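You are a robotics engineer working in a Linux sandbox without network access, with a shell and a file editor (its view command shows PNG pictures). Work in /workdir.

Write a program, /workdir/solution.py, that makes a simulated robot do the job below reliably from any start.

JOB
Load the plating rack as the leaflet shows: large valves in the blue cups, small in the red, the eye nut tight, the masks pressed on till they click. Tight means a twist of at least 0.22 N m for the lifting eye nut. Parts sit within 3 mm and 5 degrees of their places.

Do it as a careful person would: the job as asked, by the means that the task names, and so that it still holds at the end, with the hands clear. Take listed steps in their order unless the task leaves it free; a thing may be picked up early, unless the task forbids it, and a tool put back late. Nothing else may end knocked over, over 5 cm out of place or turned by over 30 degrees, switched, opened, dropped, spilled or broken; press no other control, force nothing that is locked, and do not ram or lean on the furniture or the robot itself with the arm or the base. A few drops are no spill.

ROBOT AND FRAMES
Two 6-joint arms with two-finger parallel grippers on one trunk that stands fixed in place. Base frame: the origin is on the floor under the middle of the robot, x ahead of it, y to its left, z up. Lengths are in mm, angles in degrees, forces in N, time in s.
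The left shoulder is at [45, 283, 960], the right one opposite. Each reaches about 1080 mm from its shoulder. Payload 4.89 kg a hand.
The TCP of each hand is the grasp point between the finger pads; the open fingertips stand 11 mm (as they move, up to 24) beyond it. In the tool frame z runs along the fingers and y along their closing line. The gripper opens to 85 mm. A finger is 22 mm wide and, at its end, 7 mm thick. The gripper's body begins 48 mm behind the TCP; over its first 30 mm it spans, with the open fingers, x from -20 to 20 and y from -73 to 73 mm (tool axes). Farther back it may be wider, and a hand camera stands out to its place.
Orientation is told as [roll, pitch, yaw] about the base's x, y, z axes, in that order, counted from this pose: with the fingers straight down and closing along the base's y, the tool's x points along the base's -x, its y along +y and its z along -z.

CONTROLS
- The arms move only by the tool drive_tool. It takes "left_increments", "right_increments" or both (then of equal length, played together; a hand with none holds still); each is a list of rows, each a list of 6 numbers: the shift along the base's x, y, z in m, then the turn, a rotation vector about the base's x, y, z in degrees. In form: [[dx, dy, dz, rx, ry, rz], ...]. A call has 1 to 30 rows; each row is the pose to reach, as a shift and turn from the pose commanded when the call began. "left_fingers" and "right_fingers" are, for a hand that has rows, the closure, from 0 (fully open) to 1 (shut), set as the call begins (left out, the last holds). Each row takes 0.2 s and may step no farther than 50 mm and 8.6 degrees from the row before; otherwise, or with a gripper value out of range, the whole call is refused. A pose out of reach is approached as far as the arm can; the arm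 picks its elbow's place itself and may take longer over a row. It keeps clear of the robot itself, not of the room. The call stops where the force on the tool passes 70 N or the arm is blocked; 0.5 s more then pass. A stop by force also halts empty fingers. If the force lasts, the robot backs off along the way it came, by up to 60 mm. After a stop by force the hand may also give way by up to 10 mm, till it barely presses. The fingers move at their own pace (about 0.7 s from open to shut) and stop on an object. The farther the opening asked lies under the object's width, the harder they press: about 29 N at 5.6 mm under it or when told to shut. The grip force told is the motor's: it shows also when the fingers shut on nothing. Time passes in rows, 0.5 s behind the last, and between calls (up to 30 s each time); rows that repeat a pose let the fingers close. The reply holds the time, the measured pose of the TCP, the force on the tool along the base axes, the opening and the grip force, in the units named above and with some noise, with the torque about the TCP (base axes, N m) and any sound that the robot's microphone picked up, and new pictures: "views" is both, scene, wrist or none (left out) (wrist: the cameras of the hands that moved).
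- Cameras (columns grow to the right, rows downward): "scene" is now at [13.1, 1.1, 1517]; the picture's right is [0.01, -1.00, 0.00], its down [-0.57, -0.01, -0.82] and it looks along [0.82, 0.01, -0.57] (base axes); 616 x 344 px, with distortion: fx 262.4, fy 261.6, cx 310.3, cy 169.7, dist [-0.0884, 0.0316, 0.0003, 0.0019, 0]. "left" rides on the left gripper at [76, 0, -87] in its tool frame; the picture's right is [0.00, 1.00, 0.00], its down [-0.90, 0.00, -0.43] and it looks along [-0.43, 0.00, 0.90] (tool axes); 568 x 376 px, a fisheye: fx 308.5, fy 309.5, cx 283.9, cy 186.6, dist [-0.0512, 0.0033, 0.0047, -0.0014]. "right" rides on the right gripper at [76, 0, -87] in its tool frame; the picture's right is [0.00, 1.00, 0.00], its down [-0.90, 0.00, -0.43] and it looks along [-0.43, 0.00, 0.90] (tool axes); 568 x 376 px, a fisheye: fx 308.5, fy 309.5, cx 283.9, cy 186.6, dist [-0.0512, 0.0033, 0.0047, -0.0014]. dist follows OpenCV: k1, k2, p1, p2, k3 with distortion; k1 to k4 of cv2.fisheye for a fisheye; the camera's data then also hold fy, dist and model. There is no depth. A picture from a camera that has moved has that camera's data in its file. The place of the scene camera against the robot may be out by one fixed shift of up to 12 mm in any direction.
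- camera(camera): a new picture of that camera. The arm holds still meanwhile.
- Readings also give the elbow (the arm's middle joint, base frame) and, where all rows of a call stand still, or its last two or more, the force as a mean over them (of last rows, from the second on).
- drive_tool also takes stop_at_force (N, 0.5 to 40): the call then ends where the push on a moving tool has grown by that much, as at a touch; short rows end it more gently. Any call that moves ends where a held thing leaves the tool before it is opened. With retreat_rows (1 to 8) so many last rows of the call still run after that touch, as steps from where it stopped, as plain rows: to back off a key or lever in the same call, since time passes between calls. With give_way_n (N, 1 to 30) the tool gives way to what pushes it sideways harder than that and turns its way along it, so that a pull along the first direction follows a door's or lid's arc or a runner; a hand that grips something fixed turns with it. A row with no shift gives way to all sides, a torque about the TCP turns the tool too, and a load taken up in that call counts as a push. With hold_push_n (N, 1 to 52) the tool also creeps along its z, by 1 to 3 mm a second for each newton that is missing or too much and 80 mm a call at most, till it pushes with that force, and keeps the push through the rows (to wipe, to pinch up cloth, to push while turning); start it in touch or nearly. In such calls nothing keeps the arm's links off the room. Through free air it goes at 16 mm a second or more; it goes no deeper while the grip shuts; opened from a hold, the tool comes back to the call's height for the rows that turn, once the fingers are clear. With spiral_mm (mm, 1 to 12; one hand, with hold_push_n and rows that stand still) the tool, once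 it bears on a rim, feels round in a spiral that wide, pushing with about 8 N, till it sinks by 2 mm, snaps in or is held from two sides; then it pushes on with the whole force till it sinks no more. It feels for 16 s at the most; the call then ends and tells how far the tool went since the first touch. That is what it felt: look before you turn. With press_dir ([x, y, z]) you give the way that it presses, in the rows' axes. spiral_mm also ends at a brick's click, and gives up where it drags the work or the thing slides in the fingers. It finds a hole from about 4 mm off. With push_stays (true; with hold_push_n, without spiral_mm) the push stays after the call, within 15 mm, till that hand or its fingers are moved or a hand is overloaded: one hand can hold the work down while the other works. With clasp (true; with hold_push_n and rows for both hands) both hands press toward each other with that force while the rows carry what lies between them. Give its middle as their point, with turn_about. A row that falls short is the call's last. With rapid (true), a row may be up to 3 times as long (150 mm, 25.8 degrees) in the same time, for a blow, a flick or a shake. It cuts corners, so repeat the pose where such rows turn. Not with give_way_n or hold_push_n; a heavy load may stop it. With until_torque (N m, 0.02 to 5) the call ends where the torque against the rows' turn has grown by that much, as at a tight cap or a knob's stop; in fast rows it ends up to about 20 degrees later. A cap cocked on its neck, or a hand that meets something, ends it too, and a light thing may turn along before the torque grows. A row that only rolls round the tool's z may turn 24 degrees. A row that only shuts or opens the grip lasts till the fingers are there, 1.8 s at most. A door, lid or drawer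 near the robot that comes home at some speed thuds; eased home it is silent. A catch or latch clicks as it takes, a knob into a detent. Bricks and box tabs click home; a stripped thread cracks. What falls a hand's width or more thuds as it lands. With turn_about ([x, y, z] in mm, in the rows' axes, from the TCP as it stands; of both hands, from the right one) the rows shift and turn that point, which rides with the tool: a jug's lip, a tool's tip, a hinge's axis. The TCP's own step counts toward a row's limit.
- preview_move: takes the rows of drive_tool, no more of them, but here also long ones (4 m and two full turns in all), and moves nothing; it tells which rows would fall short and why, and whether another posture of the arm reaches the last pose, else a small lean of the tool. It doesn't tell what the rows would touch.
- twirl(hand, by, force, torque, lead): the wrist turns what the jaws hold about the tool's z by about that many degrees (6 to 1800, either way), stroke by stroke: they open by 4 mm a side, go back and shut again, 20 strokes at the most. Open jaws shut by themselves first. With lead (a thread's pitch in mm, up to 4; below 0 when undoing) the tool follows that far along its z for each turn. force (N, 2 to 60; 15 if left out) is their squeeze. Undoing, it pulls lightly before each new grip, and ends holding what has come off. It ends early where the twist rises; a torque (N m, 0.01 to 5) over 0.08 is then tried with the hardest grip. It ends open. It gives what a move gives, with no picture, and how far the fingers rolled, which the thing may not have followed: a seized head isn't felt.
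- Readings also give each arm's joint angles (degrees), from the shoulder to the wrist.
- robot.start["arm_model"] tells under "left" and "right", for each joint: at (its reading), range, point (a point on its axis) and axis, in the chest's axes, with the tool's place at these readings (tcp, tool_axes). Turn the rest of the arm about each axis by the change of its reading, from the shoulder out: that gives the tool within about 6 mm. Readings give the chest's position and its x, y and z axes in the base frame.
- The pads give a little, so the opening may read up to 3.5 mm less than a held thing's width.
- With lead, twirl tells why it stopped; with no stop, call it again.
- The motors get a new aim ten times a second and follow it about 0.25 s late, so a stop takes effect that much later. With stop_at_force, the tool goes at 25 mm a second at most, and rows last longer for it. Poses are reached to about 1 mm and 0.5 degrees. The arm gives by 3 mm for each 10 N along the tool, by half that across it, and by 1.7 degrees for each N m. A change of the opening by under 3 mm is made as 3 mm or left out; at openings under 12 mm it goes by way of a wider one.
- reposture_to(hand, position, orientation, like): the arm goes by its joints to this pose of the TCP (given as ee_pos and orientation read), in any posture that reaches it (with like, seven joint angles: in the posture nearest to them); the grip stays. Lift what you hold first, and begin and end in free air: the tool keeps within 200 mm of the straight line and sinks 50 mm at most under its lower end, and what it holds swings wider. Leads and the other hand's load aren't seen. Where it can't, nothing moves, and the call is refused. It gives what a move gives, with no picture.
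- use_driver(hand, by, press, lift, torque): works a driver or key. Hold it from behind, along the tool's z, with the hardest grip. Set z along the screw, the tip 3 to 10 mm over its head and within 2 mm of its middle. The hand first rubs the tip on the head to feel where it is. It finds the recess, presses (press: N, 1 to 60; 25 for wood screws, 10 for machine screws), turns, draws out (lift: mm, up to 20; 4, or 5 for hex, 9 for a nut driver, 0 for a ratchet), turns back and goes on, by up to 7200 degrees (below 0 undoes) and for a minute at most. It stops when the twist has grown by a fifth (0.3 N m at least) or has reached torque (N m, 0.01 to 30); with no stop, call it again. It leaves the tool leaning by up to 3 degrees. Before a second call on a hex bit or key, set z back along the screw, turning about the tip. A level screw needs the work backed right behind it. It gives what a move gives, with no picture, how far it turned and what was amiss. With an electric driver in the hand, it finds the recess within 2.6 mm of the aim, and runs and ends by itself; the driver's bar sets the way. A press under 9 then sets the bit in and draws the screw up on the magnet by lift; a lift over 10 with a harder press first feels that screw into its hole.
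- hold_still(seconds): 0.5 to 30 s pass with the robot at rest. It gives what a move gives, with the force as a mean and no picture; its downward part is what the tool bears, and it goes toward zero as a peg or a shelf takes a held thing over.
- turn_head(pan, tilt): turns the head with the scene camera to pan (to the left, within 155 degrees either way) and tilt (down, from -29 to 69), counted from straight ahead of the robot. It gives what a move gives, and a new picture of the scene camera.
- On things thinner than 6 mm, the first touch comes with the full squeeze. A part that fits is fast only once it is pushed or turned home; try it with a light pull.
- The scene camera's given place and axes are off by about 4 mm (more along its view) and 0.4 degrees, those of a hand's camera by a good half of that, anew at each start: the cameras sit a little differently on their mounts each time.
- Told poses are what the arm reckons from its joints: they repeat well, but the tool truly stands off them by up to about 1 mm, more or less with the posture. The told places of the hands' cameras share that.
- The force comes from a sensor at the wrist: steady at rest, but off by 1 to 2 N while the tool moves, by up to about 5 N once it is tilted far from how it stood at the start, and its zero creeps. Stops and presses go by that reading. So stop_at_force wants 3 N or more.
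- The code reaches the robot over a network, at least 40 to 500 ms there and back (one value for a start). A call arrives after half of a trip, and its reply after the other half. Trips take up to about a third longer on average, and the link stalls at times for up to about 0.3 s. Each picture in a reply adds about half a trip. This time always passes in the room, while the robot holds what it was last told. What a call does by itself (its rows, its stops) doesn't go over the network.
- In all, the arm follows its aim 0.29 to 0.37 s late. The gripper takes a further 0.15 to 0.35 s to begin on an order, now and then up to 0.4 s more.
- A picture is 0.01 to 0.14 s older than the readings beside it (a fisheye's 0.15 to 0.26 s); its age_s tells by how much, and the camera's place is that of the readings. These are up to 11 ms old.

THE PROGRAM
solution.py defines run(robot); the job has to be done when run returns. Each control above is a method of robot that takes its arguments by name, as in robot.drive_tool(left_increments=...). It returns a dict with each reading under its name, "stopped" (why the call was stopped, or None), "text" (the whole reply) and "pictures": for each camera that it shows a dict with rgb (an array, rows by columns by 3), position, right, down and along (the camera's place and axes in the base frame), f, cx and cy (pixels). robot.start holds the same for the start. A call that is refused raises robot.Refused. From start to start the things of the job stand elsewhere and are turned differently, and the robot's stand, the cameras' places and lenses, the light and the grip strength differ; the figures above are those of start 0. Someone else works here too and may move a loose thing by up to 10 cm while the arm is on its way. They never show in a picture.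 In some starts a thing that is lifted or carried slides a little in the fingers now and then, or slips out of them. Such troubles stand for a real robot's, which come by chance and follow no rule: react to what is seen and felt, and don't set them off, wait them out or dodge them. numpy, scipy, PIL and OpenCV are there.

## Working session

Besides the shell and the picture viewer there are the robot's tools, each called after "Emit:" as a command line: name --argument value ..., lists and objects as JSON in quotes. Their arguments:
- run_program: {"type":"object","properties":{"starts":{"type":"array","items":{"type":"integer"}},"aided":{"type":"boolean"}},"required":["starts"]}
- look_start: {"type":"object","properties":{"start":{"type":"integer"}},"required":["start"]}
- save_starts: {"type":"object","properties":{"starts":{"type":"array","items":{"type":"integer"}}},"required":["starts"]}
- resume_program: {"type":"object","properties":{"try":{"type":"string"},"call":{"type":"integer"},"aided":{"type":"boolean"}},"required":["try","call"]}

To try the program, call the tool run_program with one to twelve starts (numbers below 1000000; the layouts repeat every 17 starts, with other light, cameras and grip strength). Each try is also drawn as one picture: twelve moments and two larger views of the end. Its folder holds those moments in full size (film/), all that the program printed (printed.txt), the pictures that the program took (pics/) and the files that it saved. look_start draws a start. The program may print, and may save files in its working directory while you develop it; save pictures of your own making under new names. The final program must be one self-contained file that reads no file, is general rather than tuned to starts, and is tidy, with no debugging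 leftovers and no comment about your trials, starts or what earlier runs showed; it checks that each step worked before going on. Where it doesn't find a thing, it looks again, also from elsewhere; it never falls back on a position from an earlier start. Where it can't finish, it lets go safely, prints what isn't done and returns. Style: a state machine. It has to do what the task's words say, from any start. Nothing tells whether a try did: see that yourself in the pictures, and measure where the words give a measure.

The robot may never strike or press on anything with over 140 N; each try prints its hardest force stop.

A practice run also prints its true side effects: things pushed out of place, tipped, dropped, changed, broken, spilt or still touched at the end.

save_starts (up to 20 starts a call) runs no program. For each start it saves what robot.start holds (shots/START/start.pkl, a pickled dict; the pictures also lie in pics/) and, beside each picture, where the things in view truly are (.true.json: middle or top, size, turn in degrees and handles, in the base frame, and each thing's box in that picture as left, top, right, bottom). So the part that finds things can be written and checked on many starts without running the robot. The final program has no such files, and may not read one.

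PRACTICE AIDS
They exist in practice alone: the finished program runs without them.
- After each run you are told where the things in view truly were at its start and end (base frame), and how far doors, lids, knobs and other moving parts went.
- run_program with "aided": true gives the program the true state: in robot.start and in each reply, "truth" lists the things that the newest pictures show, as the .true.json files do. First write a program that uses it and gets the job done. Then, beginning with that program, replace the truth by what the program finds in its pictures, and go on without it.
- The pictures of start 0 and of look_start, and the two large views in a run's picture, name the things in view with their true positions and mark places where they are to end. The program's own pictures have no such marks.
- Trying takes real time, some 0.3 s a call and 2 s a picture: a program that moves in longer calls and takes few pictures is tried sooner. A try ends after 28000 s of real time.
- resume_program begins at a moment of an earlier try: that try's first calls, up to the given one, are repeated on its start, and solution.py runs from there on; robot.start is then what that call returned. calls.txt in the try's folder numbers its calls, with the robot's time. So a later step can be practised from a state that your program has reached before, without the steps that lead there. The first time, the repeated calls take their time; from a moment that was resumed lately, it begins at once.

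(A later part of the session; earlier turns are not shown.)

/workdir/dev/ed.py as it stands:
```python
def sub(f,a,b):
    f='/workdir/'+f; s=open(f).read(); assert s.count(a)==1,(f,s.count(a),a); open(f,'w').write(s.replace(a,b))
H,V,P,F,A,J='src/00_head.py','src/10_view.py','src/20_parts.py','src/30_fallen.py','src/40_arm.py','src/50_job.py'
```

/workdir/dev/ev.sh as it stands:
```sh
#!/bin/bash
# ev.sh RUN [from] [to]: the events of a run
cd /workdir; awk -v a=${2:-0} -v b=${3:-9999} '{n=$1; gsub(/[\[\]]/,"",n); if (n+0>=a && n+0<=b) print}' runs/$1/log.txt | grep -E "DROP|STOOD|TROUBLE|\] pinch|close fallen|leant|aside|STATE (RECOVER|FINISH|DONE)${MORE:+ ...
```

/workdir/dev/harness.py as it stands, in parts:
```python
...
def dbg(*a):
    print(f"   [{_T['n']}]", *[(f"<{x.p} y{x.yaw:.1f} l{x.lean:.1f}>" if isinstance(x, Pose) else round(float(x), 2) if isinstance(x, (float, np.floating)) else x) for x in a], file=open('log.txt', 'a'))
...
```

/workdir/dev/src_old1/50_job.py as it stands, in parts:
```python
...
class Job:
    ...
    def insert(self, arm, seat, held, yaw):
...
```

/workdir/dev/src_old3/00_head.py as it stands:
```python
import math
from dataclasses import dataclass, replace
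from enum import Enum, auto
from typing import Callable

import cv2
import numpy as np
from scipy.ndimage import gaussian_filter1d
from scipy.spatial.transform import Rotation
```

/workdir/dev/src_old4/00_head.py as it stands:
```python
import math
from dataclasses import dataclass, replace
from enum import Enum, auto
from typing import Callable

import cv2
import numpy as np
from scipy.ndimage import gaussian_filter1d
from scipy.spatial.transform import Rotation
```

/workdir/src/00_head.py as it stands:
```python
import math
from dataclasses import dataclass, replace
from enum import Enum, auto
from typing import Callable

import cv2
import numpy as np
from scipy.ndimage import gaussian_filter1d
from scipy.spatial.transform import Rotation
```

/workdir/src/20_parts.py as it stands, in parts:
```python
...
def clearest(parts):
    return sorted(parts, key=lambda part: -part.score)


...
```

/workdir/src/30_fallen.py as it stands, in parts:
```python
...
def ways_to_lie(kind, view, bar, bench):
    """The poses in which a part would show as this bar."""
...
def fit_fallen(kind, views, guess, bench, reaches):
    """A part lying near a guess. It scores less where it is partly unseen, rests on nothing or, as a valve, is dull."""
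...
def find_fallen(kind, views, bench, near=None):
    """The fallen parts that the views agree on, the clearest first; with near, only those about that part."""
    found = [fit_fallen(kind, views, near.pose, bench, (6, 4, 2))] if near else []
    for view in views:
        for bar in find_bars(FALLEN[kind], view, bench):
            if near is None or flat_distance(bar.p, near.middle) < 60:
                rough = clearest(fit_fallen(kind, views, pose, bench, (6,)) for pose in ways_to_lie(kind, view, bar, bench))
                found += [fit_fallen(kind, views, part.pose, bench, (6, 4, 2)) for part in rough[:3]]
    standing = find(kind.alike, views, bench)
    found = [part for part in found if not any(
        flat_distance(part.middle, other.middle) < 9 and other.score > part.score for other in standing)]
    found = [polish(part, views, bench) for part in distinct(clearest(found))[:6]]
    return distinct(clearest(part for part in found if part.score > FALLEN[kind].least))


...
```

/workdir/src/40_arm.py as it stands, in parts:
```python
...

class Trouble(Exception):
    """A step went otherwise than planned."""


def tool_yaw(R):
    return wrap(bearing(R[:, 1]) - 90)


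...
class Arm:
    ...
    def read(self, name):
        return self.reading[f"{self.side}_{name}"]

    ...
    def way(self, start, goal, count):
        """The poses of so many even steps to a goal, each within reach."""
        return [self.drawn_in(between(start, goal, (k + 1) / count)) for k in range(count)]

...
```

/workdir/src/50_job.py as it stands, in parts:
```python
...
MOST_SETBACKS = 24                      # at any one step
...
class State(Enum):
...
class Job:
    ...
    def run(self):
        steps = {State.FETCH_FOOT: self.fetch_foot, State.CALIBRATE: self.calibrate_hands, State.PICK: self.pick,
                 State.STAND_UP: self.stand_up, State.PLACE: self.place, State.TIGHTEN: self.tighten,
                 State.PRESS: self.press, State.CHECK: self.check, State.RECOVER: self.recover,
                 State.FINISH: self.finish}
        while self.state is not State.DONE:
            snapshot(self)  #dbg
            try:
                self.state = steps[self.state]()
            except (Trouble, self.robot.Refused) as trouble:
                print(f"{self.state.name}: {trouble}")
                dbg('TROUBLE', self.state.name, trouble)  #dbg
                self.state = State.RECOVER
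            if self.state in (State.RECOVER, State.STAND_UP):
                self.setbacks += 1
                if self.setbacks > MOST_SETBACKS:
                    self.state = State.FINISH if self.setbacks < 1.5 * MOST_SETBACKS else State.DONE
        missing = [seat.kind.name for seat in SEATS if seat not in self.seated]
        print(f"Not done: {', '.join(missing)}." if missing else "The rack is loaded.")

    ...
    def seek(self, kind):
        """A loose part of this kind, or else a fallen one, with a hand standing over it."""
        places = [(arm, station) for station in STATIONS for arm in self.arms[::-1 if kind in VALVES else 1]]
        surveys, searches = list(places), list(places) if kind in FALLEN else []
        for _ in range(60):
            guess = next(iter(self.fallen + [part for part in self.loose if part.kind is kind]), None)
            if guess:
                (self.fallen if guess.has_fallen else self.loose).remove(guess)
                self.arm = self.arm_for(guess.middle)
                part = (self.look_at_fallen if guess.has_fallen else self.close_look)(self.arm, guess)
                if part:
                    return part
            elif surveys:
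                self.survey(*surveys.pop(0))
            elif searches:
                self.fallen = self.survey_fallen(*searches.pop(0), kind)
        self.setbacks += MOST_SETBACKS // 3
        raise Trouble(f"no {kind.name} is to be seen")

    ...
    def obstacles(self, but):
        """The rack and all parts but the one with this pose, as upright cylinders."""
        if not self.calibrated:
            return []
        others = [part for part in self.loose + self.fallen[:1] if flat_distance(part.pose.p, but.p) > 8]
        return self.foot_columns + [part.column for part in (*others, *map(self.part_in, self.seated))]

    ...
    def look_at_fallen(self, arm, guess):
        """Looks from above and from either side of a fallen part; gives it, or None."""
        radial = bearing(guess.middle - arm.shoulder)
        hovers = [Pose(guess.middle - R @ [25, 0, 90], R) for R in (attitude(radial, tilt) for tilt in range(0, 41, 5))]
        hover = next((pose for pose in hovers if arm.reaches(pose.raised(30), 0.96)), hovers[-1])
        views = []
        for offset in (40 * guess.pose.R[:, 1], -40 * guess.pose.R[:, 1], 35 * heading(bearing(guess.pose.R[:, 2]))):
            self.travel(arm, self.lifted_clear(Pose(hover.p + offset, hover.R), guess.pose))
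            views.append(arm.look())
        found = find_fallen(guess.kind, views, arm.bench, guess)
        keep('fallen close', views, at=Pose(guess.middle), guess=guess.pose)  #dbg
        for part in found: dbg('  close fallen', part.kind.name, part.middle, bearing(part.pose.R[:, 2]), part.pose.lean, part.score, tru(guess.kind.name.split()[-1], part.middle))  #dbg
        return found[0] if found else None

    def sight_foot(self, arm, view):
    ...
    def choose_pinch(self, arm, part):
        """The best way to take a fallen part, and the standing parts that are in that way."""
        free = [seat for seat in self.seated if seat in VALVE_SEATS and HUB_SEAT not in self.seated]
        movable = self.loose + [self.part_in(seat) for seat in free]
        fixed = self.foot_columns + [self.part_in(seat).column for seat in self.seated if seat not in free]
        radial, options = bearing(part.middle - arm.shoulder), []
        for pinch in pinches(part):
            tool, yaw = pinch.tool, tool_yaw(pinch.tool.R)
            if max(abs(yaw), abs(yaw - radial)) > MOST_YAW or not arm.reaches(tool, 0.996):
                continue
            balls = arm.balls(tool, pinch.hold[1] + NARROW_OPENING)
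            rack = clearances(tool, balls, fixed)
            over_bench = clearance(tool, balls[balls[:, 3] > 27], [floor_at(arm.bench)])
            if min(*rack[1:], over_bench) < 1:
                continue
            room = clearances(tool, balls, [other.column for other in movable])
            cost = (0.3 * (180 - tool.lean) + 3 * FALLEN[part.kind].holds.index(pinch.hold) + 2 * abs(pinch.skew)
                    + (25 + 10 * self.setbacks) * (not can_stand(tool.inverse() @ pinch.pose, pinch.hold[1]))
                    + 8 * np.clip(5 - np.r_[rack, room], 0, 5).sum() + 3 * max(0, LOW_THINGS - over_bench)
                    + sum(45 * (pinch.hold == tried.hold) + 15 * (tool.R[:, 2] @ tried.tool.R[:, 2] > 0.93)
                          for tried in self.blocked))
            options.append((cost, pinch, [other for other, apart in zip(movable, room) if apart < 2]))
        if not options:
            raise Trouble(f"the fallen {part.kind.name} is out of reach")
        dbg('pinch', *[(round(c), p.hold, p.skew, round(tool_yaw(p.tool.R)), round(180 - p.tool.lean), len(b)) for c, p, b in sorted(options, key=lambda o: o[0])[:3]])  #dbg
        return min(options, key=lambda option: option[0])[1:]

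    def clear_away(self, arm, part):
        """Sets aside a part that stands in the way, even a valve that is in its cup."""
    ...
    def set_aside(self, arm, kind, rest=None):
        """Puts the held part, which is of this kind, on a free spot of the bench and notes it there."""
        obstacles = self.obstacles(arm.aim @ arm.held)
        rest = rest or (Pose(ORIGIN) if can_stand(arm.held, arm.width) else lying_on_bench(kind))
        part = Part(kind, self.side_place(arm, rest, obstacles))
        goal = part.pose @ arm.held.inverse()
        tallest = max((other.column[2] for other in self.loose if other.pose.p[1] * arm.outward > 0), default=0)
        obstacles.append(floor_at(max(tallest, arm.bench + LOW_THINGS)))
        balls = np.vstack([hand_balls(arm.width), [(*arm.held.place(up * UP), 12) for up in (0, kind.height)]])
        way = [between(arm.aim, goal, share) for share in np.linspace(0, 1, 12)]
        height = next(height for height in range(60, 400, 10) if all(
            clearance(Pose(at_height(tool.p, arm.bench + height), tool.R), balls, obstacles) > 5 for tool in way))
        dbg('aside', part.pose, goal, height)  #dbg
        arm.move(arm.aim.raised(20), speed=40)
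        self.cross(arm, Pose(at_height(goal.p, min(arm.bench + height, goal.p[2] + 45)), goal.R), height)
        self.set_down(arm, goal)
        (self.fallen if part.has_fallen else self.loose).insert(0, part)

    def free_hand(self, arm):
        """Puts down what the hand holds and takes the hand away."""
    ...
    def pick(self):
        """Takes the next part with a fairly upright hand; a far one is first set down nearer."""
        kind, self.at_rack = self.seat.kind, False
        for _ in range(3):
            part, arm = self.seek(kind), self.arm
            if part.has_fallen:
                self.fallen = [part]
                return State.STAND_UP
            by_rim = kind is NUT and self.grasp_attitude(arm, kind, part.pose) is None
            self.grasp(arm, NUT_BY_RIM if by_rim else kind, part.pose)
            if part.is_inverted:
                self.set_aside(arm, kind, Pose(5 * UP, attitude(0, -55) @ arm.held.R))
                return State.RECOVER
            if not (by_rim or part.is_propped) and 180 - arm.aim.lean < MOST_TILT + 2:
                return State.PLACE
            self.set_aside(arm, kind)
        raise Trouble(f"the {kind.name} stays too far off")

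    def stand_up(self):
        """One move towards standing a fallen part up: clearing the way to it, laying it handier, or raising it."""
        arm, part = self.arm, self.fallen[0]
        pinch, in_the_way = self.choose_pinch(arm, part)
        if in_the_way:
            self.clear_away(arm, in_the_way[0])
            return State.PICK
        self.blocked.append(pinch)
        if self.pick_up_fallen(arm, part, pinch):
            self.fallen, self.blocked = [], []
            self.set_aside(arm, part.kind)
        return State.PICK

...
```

Emit:
run_program --starts '[5,8]' --aided true

```text
start 5: the program ran to its end; ended at 2314 s after 1168 calls; force stops 0; side effects: none; picture: runs/023_start5/film.png
truly, at the start (base frame, mm): plating rack foot middle [924.0, -1.0, 798.0], turned -85.0 degrees; unplated intake valve middle [794.0, 322.0, 796.0], turned -90.0 degrees; unplated exhaust valve middle [794.0, 214.0, 796.0], turned -90.0 degrees; unplated intake valve middle [854.0, 268.0, 796.0], turned -90.0 degrees; unplated exhaust valve middle [794.0, 268.0, 796.0], turned -90.0 degrees; unplated intake valve middle [794.0, 160.0, 796.0], turned -90.0 degrees; unplated exhaust valve middle [854.0, 322.0, 796.0], turned -90.0 degrees; unplated intake valve middle [854.0, 214.0, 796.0], turned -90.0 degrees; unplated exhaust valve middle [854.0, 160.0, 796.0], turned -90.0 degrees; spacer sleeve middle [1028.0, -304.0, 769.0], turned -102.0 degrees; stem spider middle [991.0, -185.0, 757.0], turned -80.0 degrees; tip mask middle [828.0, -144.0, 759.0], turned -93.0 degrees; tip mask middle [847.0, -179.0, 759.0], turned -92.0 degrees; tip mask middle [832.0, -246.0, 759.0], turned -95.0 degrees; tip mask middle [834.0, -275.0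, 759.0], turned -84.0 degrees; tip mask middle [884.0, -146.0, 759.0], turned -96.0 degrees
truly, at the end (base frame, mm): plating rack foot middle [692.0, 4.0, 798.0], turned -90.0 degrees; unplated intake valve middle [714.0, -51.0, 804.0], turned -102.0 degrees; unplated exhaust valve middle [637.0, 28.0, 804.0], turned -94.0 degrees; unplated intake valve middle [636.0, -18.0, 804.0], turned -99.0 degrees; unplated exhaust valve middle [668.0, -51.0, 804.0], turned -98.0 degrees; unplated intake valve middle [747.0, 26.0, 804.0], turned -94.0 degrees; unplated exhaust valve middle [715.0, 59.0, 804.0], turned -102.0 degrees; unplated intake valve middle [669.0, 60.0, 804.0], turned -95.0 degrees; unplated exhaust valve middle [747.0, -19.0, 804.0], turned -92.0 degrees; spacer sleeve middle [691.0, 4.0, 781.0], turned 163.0 degrees; stem spider middle [692.0, 4.0, 827.0], turned -136.0 degrees; tip mask middle [669.0, 60.0, 851.0], turned 104.0 degrees; tip mask middle [715.0, 59.0, 851.0], turned -27.0 degrees; tip mask middle [637.0, 28.0, 851.0], turned -143.0 degrees; tip mask middle [747.0, 26.0, 851.0], turned -134.0 degrees; tip mask middle [714.0, -51.0, 851.0], turned -18.0 degrees
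FETCH_FOOT: the fingers missed the foot
PICK: the part has slipped out of the fingers
PLACE: let go on purpose
PLACE: let go on purpose
PLACE: let go on purpose
The rack is loaded.
calls 1168 wall 3419

start 8: the program ran to its end; ended at 2423 s after 1189 calls; force stops 0; side effects: none; picture: runs/023_start8/film.png
truly, at the start (base frame, mm): plating rack foot middle [898.0, 2.0, 798.0], turned -89.0 degrees; unplated intake valve middle [877.0, 363.0, 796.0], turned -109.0 degrees; unplated exhaust valve middle [841.0, 261.0, 796.0], turned -109.0 degrees; unplated intake valve middle [916.0, 292.0, 796.0], turned -109.0 degrees; unplated exhaust valve middle [859.0, 312.0, 796.0], turned -109.0 degrees; unplated intake valve middle [823.0, 210.0, 796.0], turned -109.0 degrees; unplated exhaust valve middle [933.0, 343.0, 796.0], turned -109.0 degrees; unplated intake valve middle [898.0, 241.0, 796.0], turned -109.0 degrees; unplated exhaust valve middle [880.0, 190.0, 796.0], turned -109.0 degrees; spacer sleeve middle [821.0, -342.0, 769.0], turned -89.0 degrees; stem spider middle [990.0, -172.0, 757.0], turned -88.0 degrees; tip mask middle [835.0, -155.0, 759.0], turned -90.0 degrees; tip mask middle [835.0, -195.0, 759.0], turned -90.0 degrees; tip mask middle [846.0, -244.0, 759.0], turned -87.0 degrees; tip mask middle [835.0, -287.0, 759.0], turned -91.0 degrees; tip mask middle [869.0, -145.0, 759.0], turned -88.0 degrees
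truly, at the end (base frame, mm): plating rack foot middle [689.0, 0.0, 798.0], turned -91.0 degrees; unplated intake valve middle [711.0, -56.0, 804.0], turned -125.0 degrees; unplated exhaust valve middle [714.0, 55.0, 804.0], turned -119.0 degrees; unplated intake valve middle [633.0, -21.0, 804.0], turned -120.0 degrees; unplated exhaust valve middle [744.0, -25.0, 804.0], turned -122.0 degrees; unplated intake valve middle [745.0, 22.0, 804.0], turned -114.0 degrees; unplated exhaust valve middle [665.0, -54.0, 804.0], turned -124.0 degrees; unplated intake valve middle [668.0, 57.0, 804.0], turned -118.0 degrees; unplated exhaust valve middle [634.0, 25.0, 804.0], turned -114.0 degrees; spacer sleeve middle [689.0, 0.0, 781.0], turned -76.0 degrees; stem spider middle [689.0, 0.0, 827.0], turned -92.0 degrees; tip mask middle [744.0, -25.0, 851.0], turned 140.0 degrees; tip mask middle [665.0, -54.0, 851.0], turned 28.0 degrees; tip mask middle [711.0, -56.0, 851.0], turned -171.0 degrees; tip mask middle [634.0, 25.0, 851.0], turned -125.0 degrees; tip mask middle [745.0, 22.0, 851.0], turned -132.0 degrees
PLACE: let go on purpose
PLACE: let go on purpose
PLACE: let go on purpose
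solution.py:608: RuntimeWarning: invalid value encountered in scalar divide
  return np.mean([middle / around for middle, around in shades]) < 0.8
PLACE: let go on purpose
PICK: the fingers met something over the mask
The rack is loaded.
calls 1189 wall 3567
```

```bash
cd /workdir; for r in 023_start5 023_start8; do echo == $r; W=190 MORE="STATE (STAND)" dev/ev.sh $r; done
```

```text
== 023_start5
 [11] TROUBLE FETCH_FOOT the fingers missed the foot
 [11] STATE RECOVER 0 wall 21
 [72] aside <[675 -280 740] y-6.6 l0> <[675 -279 805] y-180 l154> 130
 [75] TROUBLE PICK the part has slipped out of the fingers
 [75] STATE RECOVER 0 wall 199
 [185] close fallen sleeve [1035 -279 751] -140 88.83 0.82 TRUE [1036, -280, 751] y-51 t90
 [185] STATE STAND_UP 0 wall 475
 [185] pinch (50, (35, 22), 20, -121, 35, 0)
 [190] pinch over [-0.15 -0. -0.32] [-2.5 1. -0.4]
 [192] aside <[675 -280 740] y0.1 l0> <[658 -280 783] y179 l126> 120
 [407] DROP spider 0.35 [('cer sleeve', [692, 4, 781], 180), ('tem spider', [886, -91, 765], 7), ('m', [924, -163, 747], 90)]
 [407] TROUBLE PLACE let go on purpose
 [407] STATE RECOVER 9 wall 1052
 [487] aside <[675 -280 740] y25.2 l0> <[674 -284 778] y180 l173> 120
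 [537] DROP eye nut 0.5 [('cer sleeve', [692, 4, 781], 180), ('m', [924, -163, 747], 90)]
 [537] TROUBLE PLACE let go on purpose
 [537] STATE RECOVER 10 wall 1382
 [597] close fallen eye nut [805 -232 750] -94.45 101 0.56 None
 [597] STATE STAND_UP 10 wall 1529
 [597] pinch (57, (6, 23), 0, -94, 30, 0)
 [602] pinch over [-0.2 -0.31 -0.28] [2.6 0. 1.]
 [604] aside <[675 -280 754] y134 l102> <[675 -280 773] y135 l151> 110
 [624] close fallen eye nut [694 -294 749] -48.88 105 0.61 None
 [624] STATE STAND_UP 10 wall 1599
 [624] pinch (17, (31, 35), 0, -49, 55, 0)
 [629] pinch over [-0.38 -0.16 0.08] [-0.4 -0.8 -2.9]
 [631] aside <[675 -280 740] y-0.3 l0> <[655 -280 778] y-179 l129> 120
 [792] DROP mask 0.5 [('cer sleeve', [691, 4, 781], 180), ('m', [924, -163, 747], 90)]
 [792] TROUBLE PLACE let go on purpose
 [792] STATE RECOVER 13 wall 2521
 [996] close fallen mask [922 -162 747] -45.86 85.87 0.8 TRUE [924, -163, 747] y-134 t90
 [996] STATE STAND_UP 17 wall 3012
 [996] pinch (35, (17.5, 13), 0, -46, 0, 0)
 [1001] pinch over [0.28 0.04 -0.66] [-0.1 -0.1 -1.4]
 [1003] aside <[675 -280 747] y-45 l90> <[688 -293 765] y135 l176> 100
 [1023] close fallen mask [682 -287 747] -45.66 86.92 0.88 TRUE [683, -288, 747] y-135 t90
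 [1023] STATE STAND_UP 17 wall 3069
 [1023] pinch (9, (17.5, 13), 0, 134, 30, 0)
 [1028] pinch over [0.04 0.28 0.2] [-0.7 -0.7 -2.3]
 [1030] aside <[675 -280 740] y-179 l0> <[695 -280 765] y180 l123> 110
 [1124] close fallen mask [759 -217 747] -97.6 91.16 0.88 TRUE [760, -217, 747] y171 t90
 [1124] STATE STAND_UP 18 wall 3295
 [1124] pinch (10, (17.5, 13), 0, 82, 35, 0)
 [1129] pinch over [0.04 0.09 -0.5] [-2. 0.1 -2.2]
 [1131] aside <[675 -280 740] y-179 l0> <[695 -279 765] y-179 l123> 110
 [1166] STATE FINISH 19 wall 3415
== 023_start8
 [290] DROP eye nut -0.8 []
 [290] TROUBLE PLACE let go on purpose
 [290] STATE RECOVER 10 wall 822
 [406] DROP mask 0.3 [('m', [854, -267, 755], 90), ('m', [841, -256, 755], 90)]
 [406] TROUBLE PLACE let go on purpose
 [406] STATE RECOVER 11 wall 1613
 [553] DROP mask 0.6 [('m', [746, -270, 747], 90), ('m', [854, -267, 754], 90), ('m', [840, -255, 755], 90)]
 [553] TROUBLE PLACE let go on purpose
 [553] STATE RECOVER 15 wall 2024
 [654] close fallen mask [839 -255 755] -101 89.57 0.9 TRUE [840, -255, 755] y-12 t90
 [654] close fallen mask [853 -266 756] 87.57 89.84 0.89 TRUE [854, -267, 754] y-3 t90
 [654] STATE STAND_UP 16 wall 2279
 [654] pinch (10, (17.5, 13), 0, 78, 35, 0)
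 [659] pinch over [0.7 0.34 9.87] [-1.6 2.4 0.2]
 [672] close fallen mask [853 -266 755] 87.04 90.05 0.9 TRUE [854, -267, 754] y-3 t90
 [672] close fallen mask [839 -255 755] -101 89.5 0.87 TRUE [840, -255, 755] y-12 t90
 [672] STATE STAND_UP 16 wall 2318
 [672] pinch (48, (8, 13), 0, -93, 0, 0)
 [677] pinch over [0.49 0.04 10.09] [-1.3 0.2 1.1]
 [690] close fallen mask [854 -266 754] 87.45 88.28 0.86 TRUE [854, -267, 754] y-3 t90
 [690] close fallen mask [839 -255 754] -101 88.01 0.86 TRUE [840, -255, 755] y-12 t90
 [690] STATE STAND_UP 16 wall 2359
 [690] pinch (56, (17.5, 13), 0, -93, 35, 0)
 [695] pinch over [0.27 -0.16 10.67] [-0.7 -2. 2.7]
 [708] close fallen mask [854 -266 755] 87.08 89.75 0.86 TRUE [854, -267, 754] y-3 t90
 [708] close fallen mask [839 -255 755] -101 87.96 0.86 TRUE [840, -255, 755] y-12 t90
 [708] STATE STAND_UP 16 wall 2399
 [708] pinch (78, (11.5, 23), 0, -3, 25, 0)
 [713] pinch over [0.79 0.03 1.64] [1. 0.2 3.3]
 [715] aside <[675 -280 746] y-29.8 l90> <[687 -281 767] y60.1 l154> 150
 [735] close fallen mask [685 -286 746] -31.44 85.06 0.79 TRUE [685, -286, 746] y-120 t90
 [735] STATE STAND_UP 16 wall 2474
 [735] pinch (10, (17.5, 13), 0, -31, 35, 0)
 [740] pinch over [0.23 0.54 -0.15] [-2. 0.9 -1.6]
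 [742] aside <[675 -280 740] y0 l0> <[654 -279 766] y179 l129> 160
 [825] close fallen mask [837 -255 755] -103 89.78 0.88 TRUE [838, -255, 755] y-13 t90
 [825] STATE STAND_UP 17 wall 2714
 [825] pinch (10, (17.5, 13), 0, 77, 35, 0)
 [830] pinch over [0.1 0.27 -0.15] [-1.9 2.2 -0.3]
 [832] aside <[675 -280 740] y-180 l0> <[695 -280 764] y179 l125> 160
 [854] DROP mask -0.7 [('m', [746, -270, 747], 90), ('m', [663, -278, 747], 90)]
 [854] TROUBLE PLACE let go on purpose
 [854] STATE RECOVER 17 wall 2787
 [941] close fallen mask [745 -270 747] 96.69 92.57 0.84 TRUE [746, -270, 747] y-173 t90
 [941] STATE STAND_UP 17 wall 2961
 [941] pinch (10, (17.5, 13), 0, -83, 35, 0)
 [946] pinch over [0.19 0.49 -0.44] [-0.7 -1.8 2.2]
 [948] aside <[675 -280 740] y179 l0> <[695 -279 764] y180 l122> 160
 [1023] close fallen mask [664 -271 746] 168 89.8 0.8 TRUE [665, -271, 747] y-101 t90
 [1023] close fallen mask [692 -277 747] -1.47 87.43 0.7 TRUE [693, -277, 747] y-91 t90
 [1023] STATE STAND_UP 17 wall 3150
 [1023] pinch (10, (17.5, 13), 0, -11, 35, 0)
 [1028] pinch over [0.01 -0.1 0.54] [-0.8 0.3 1.1]
 [1030] aside <[675 -280 740] y179 l0> <[696 -280 764] y-179 l125> 160
 [1046] TROUBLE PICK the fingers met something over the mask
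 [1046] STATE RECOVER 17 wall 3208
 [1146] close fallen mask [692 -274 747] -0.89 89.36 0.74 TRUE [693, -274, 746] y-91 t90
 [1146] STATE STAND_UP 18 wall 3439
 [1146] pinch (12, (17.5, 13), 0, -1, 40, 0)
 [1151] pinch over [0.45 -0.04 0.5] [-1.7 -0.1 -1.6]
 [1153] aside <[675 -280 740] y0.2 l0> <[654 -280 766] y-180 l130> 160
 [1187] STATE FINISH 19 wall 3563
```

View /workdir/runs/023_start5/film.png

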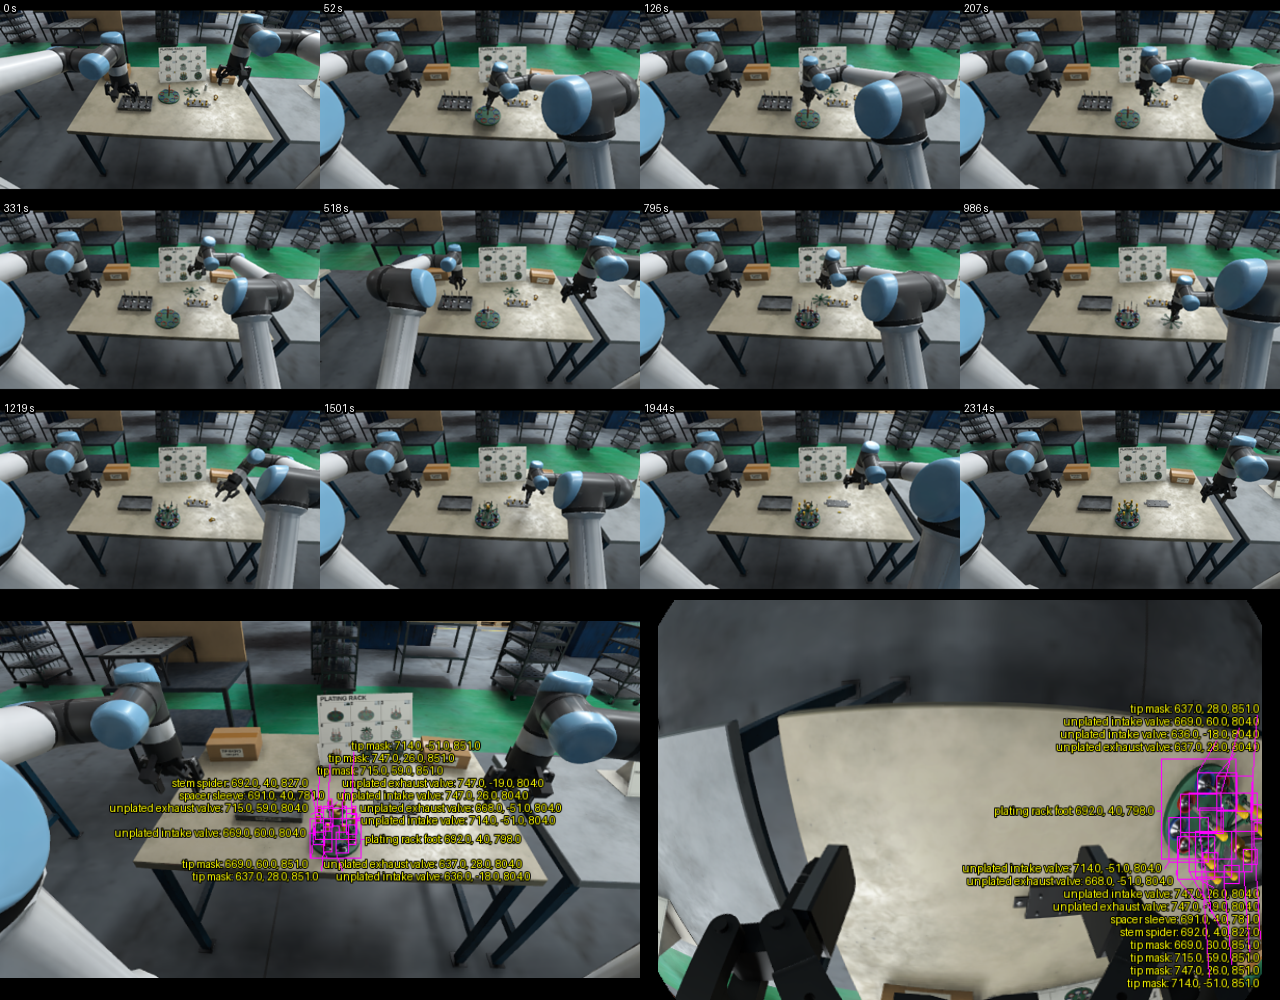

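```bash
cd /workdir; grep -H -B1 "slipped out" runs/*/log.txt | grep -v TROUBLE | grep -v '^--' | sed 's/runs\///; s/\/log.txt//' | cut -c1-170; for r in 014_start6 016_start11 016_start15 016_start13; do ls runs/$r | grep -v -E "^v0|^state" | tr '\n' ' '; echo; done; awk 'length>120 && !/#dbg/ {print FILENAME":"FNR": "length}' src/*.py
```

```text
014_start6-515 r t985.2 n8  [833.0, -274.8, 924.7] [0.0, 0.0, 10.6] F [0.1, 0.4, -0.1] Tz -0.01 g 0.0 28.8 stopped in row 7 (right hand): the held thing left the tool; th
016_start11-573 r t1035.1 n7  [766.0, -60.7, 939.9] [0.2, -0.2, -23.2] F [-1.1, 0.0, -0.4] Tz 0.0 g 0.0 30.4 stopped in row 6 (right hand): the held thing left the tool; 
016_start13-277 r t459.8 n7  [877.0, -341.5, 901.9] [-0.1, -0.1, 61.1] F [-0.4, 0.3, -0.4] Tz -0.01 g 0.0 27.7 stopped in row 6 (right hand): the held thing left the tool
016_start15-456 r t894.6 n8  [867.7, -239.9, 938.6] [-0.1, -0.1, -32.6] F [-0.1, -0.7, 0.0] Tz -0.01 g 0.0 26.2 stopped in row 8 (right hand): the held thing left the too
016_start16-171 l t317.8 n7  [876.2, 176.8, 972.6] [0.0, 0.0, -16.6] F [0.0, -0.1, 0.3] Tz -0.02 g 0.0 27.1 stopped in row 7 (left hand): the held thing left the tool; th
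018_start14-297 l t445.5 n9  [801.7, 282.2, 946.3] [-0.2, 0.1, -10.5] F [0.1, 0.1, -0.6] Tz -0.01 g 0.0 25.3 stopped in row 5 (left hand): the held thing left the tool; t
021_start12-197 l t366.7 n6  [878.8, 348.2, 946.0] [-0.1, 0.3, -4.9] F [-0.3, -0.2, -0.9] Tz -0.01 g 0.0 31.1 stopped in row 4 (left hand): the held thing left the tool; 
021_start12-272 l t495.9 n7  [871.2, 175.5, 972.0] [0.1, 0.0, -16.6] F [-0.2, -0.6, -0.8] Tz -0.01 g 0.0 32.6 stopped in row 7 (left hand): the held thing left the tool; 
022_start2-701 r t1358.0 n7  [855.9, -214.6, 791.6] [-0.4, 14.9, 28.1] F [-0.7, -0.3, 0.2] Tz 0.01 g 0.0 27.5 stopped in row 4 (right hand): the held thing left the tool;
022_start2-834 r t1614.8 n5  [847.9, -218.6, 900.3] [-0.1, 19.9, 28.1] F [-0.4, 0.1, -0.5] Tz 0.02 g 0.0 28.2 stopped in row 5 (right hand): the held thing left the tool;
023_start5-75 r t160.1 n18  [959.4, -300.2, 871.3] [-0.1, -25.3, 5.5] F [-0.8, 1.4, 0.9] Tz -0.1 g 0.0 32.0 stopped in row 4 (right hand): the held thing left the tool; t
calls.txt film film.png keep.pkl log.txt pics printed.txt solution.py 
calls.txt film film.png keep.pkl log.txt pics printed.txt solution.py 
calls.txt film film.png keep.pkl log.txt pics printed.txt solution.py 
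calls.txt film film.png keep.pkl log.txt pics printed.txt solution.py 
src/30_fallen.py:150: 124
```

```bash
cd /workdir; python - <<'EOF'
exec(open('/workdir/dev/ed.py').read())
sub(P,'''    return np.mean([middle / around for middle, around in shades]) < 0.8''','''    return np.mean([(middle + 1) / (around + 1) for middle, around in shades]) < 0.8''')
sub(F,'''                rough = clearest(fit_fallen(kind, views, pose, bench, (6,)) for pose in ways_to_lie(kind, view, bar, bench))
''','''                poses = ways_to_lie(kind, view, bar, bench)
                rough = clearest(fit_fallen(kind, views, pose, bench, (6,)) for pose in poses)
''')
sub(A,'''class Trouble(Exception):
    """A step went otherwise than planned."""
''','''class Trouble(Exception):
    """A step went otherwise than planned."""


class Impasse(Trouble):
    """A trouble that trying again seldom cures."""
''')
sub(J,'''                dbg('TROUBLE', self.state.name, trouble)  #dbg
''','''                dbg('TROUBLE', self.state.name, trouble)  #dbg
                self.setbacks += MOST_SETBACKS // 4 * isinstance(trouble, Impasse)
''')
sub(J,'''        self.setbacks += MOST_SETBACKS // 3
        raise Trouble(f"no {kind.name} is to be seen")''','''        raise Impasse(f"no {kind.name} is to be seen")''')
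sub(J,'''            raise Trouble(f"the fallen {part.kind.name} is out of reach")''','''            raise Impasse(f"the fallen {part.kind.name} is out of reach")''')
sub(J,'''self.loose + self.fallen[:1] if''','''self.loose + self.fallen if''')
sub(J,'''                self.fallen = [part]
                return State.STAND_UP''','''                self.fallen.insert(0, part)
                return State.STAND_UP''')
sub(J,'''        (self.fallen if part.has_fallen else self.loose).insert(0, part)
''','''        (self.fallen if part.has_fallen else self.loose).insert(0, part)
        return part
''')
sub(J,'''            self.fallen, self.blocked = [], []
            self.set_aside(arm, part.kind)
''','''            self.fallen.remove(part)
            part = self.set_aside(arm, part.kind)
            self.fallen, self.blocked = [part] if part.has_fallen else [], []
''')
EOF
sed -n '/def run(self)/,/def seat/p' src/50_job.py
```

```text
    def run(self):
        steps = {State.FETCH_FOOT: self.fetch_foot, State.CALIBRATE: self.calibrate_hands, State.PICK: self.pick,
                 State.STAND_UP: self.stand_up, State.PLACE: self.place, State.TIGHTEN: self.tighten,
                 State.PRESS: self.press, State.CHECK: self.check, State.RECOVER: self.recover,
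                 State.FINISH: self.finish}
        while self.state is not State.DONE:
            snapshot(self)  #dbg
            try:
                self.state = steps[self.state]()
            except (Trouble, self.robot.Refused) as trouble:
                print(f"{self.state.name}: {trouble}")
                dbg('TROUBLE', self.state.name, trouble)  #dbg
                self.setbacks += MOST_SETBACKS // 4 * isinstance(trouble, Impasse)
                self.state = State.RECOVER
            if self.state in (State.RECOVER, State.STAND_UP):
                self.setbacks += 1
                if self.setbacks > MOST_SETBACKS:
                    self.state = State.FINISH if self.setbacks < 1.5 * MOST_SETBACKS else State.DONE
        missing = [seat.kind.name for seat in SEATS if seat not in self.seated]
        print(f"Not done: {', '.join(missing)}." if missing else "The rack is loaded.")

    @property
    def seat(self):
```

```bash
cd /workdir; python - <<'EOF'
exec(open('/workdir/dev/ed.py').read())
sub(A,'''

class Impasse(Trouble):
    """A trouble that trying again seldom cures."""
''','')
sub(J,'''                self.setbacks += MOST_SETBACKS // 4 * isinstance(trouble, Impasse)
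''','')
sub(J,'''        raise Impasse(f"no {kind.name} is to be seen")''','''        self.setbacks += MOST_SETBACKS // 4
        raise Trouble(f"no {kind.name} is to be seen within reach")''')
sub(J,'''        if not options:
            raise Impasse(f"the fallen {part.kind.name} is out of reach")
''','')
sub(J,'''        return min(options, key=lambda option: option[0])[1:]

    def clear_away''','''        return min(options, key=lambda option: option[0])[1:] if options else None

    def clear_away''')
sub(J,'''"""The best way to take a fallen part, and the standing parts that are in that way."""''','''"""The best way to take a fallen part and the standing parts that are in that way, or None."""''')
sub(J,'''        return found[0] if found else None
''','''        return next((part for part in found if self.choose_pinch(arm, part)), None)
''')
sub(J,'''"""Looks from above and from either side of a fallen part; gives it, or None."""''','''"""Looks from above and from either side of a fallen part; gives it if it can be taken, or None."""''')
EOF
cat dev/sim.py | head -50; sed -n '/def stand_up/,/def place/p' src/50_job.py
```

```text
exec(open('/workdir/dev/kv.py').read())
for _f in sorted(glob.glob('/workdir/src/[4-9]*.py')): exec(compile(open(_f).read(),_f,'exec'))
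class FakeRobot:
    start=pickle.load(open('/workdir/shots/3/start.pkl','rb'))
    Refused=Exception
def fake_job():
    j=Job(FakeRobot); j.calibrated=True; j.foot=Pose([690,0,740]); return j
    def stand_up(self):
        """One move towards standing a fallen part up: clearing the way to it, laying it handier, or raising it."""
        arm, part = self.arm, self.fallen[0]
        pinch, in_the_way = self.choose_pinch(arm, part)
        if in_the_way:
            self.clear_away(arm, in_the_way[0])
            return State.PICK
        self.blocked.append(pinch)
        if self.pick_up_fallen(arm, part, pinch):
            self.fallen.remove(part)
            part = self.set_aside(arm, part.kind)
            self.fallen, self.blocked = [part] if part.has_fallen else [], []
        return State.PICK

    def place(self):
```

```bash
cd /workdir; python dev/build.py dev calls=1900 wall=5400; rm -rf dev/src_old5; cp -r src dev/src_old5
```

```text
1860 lines
```

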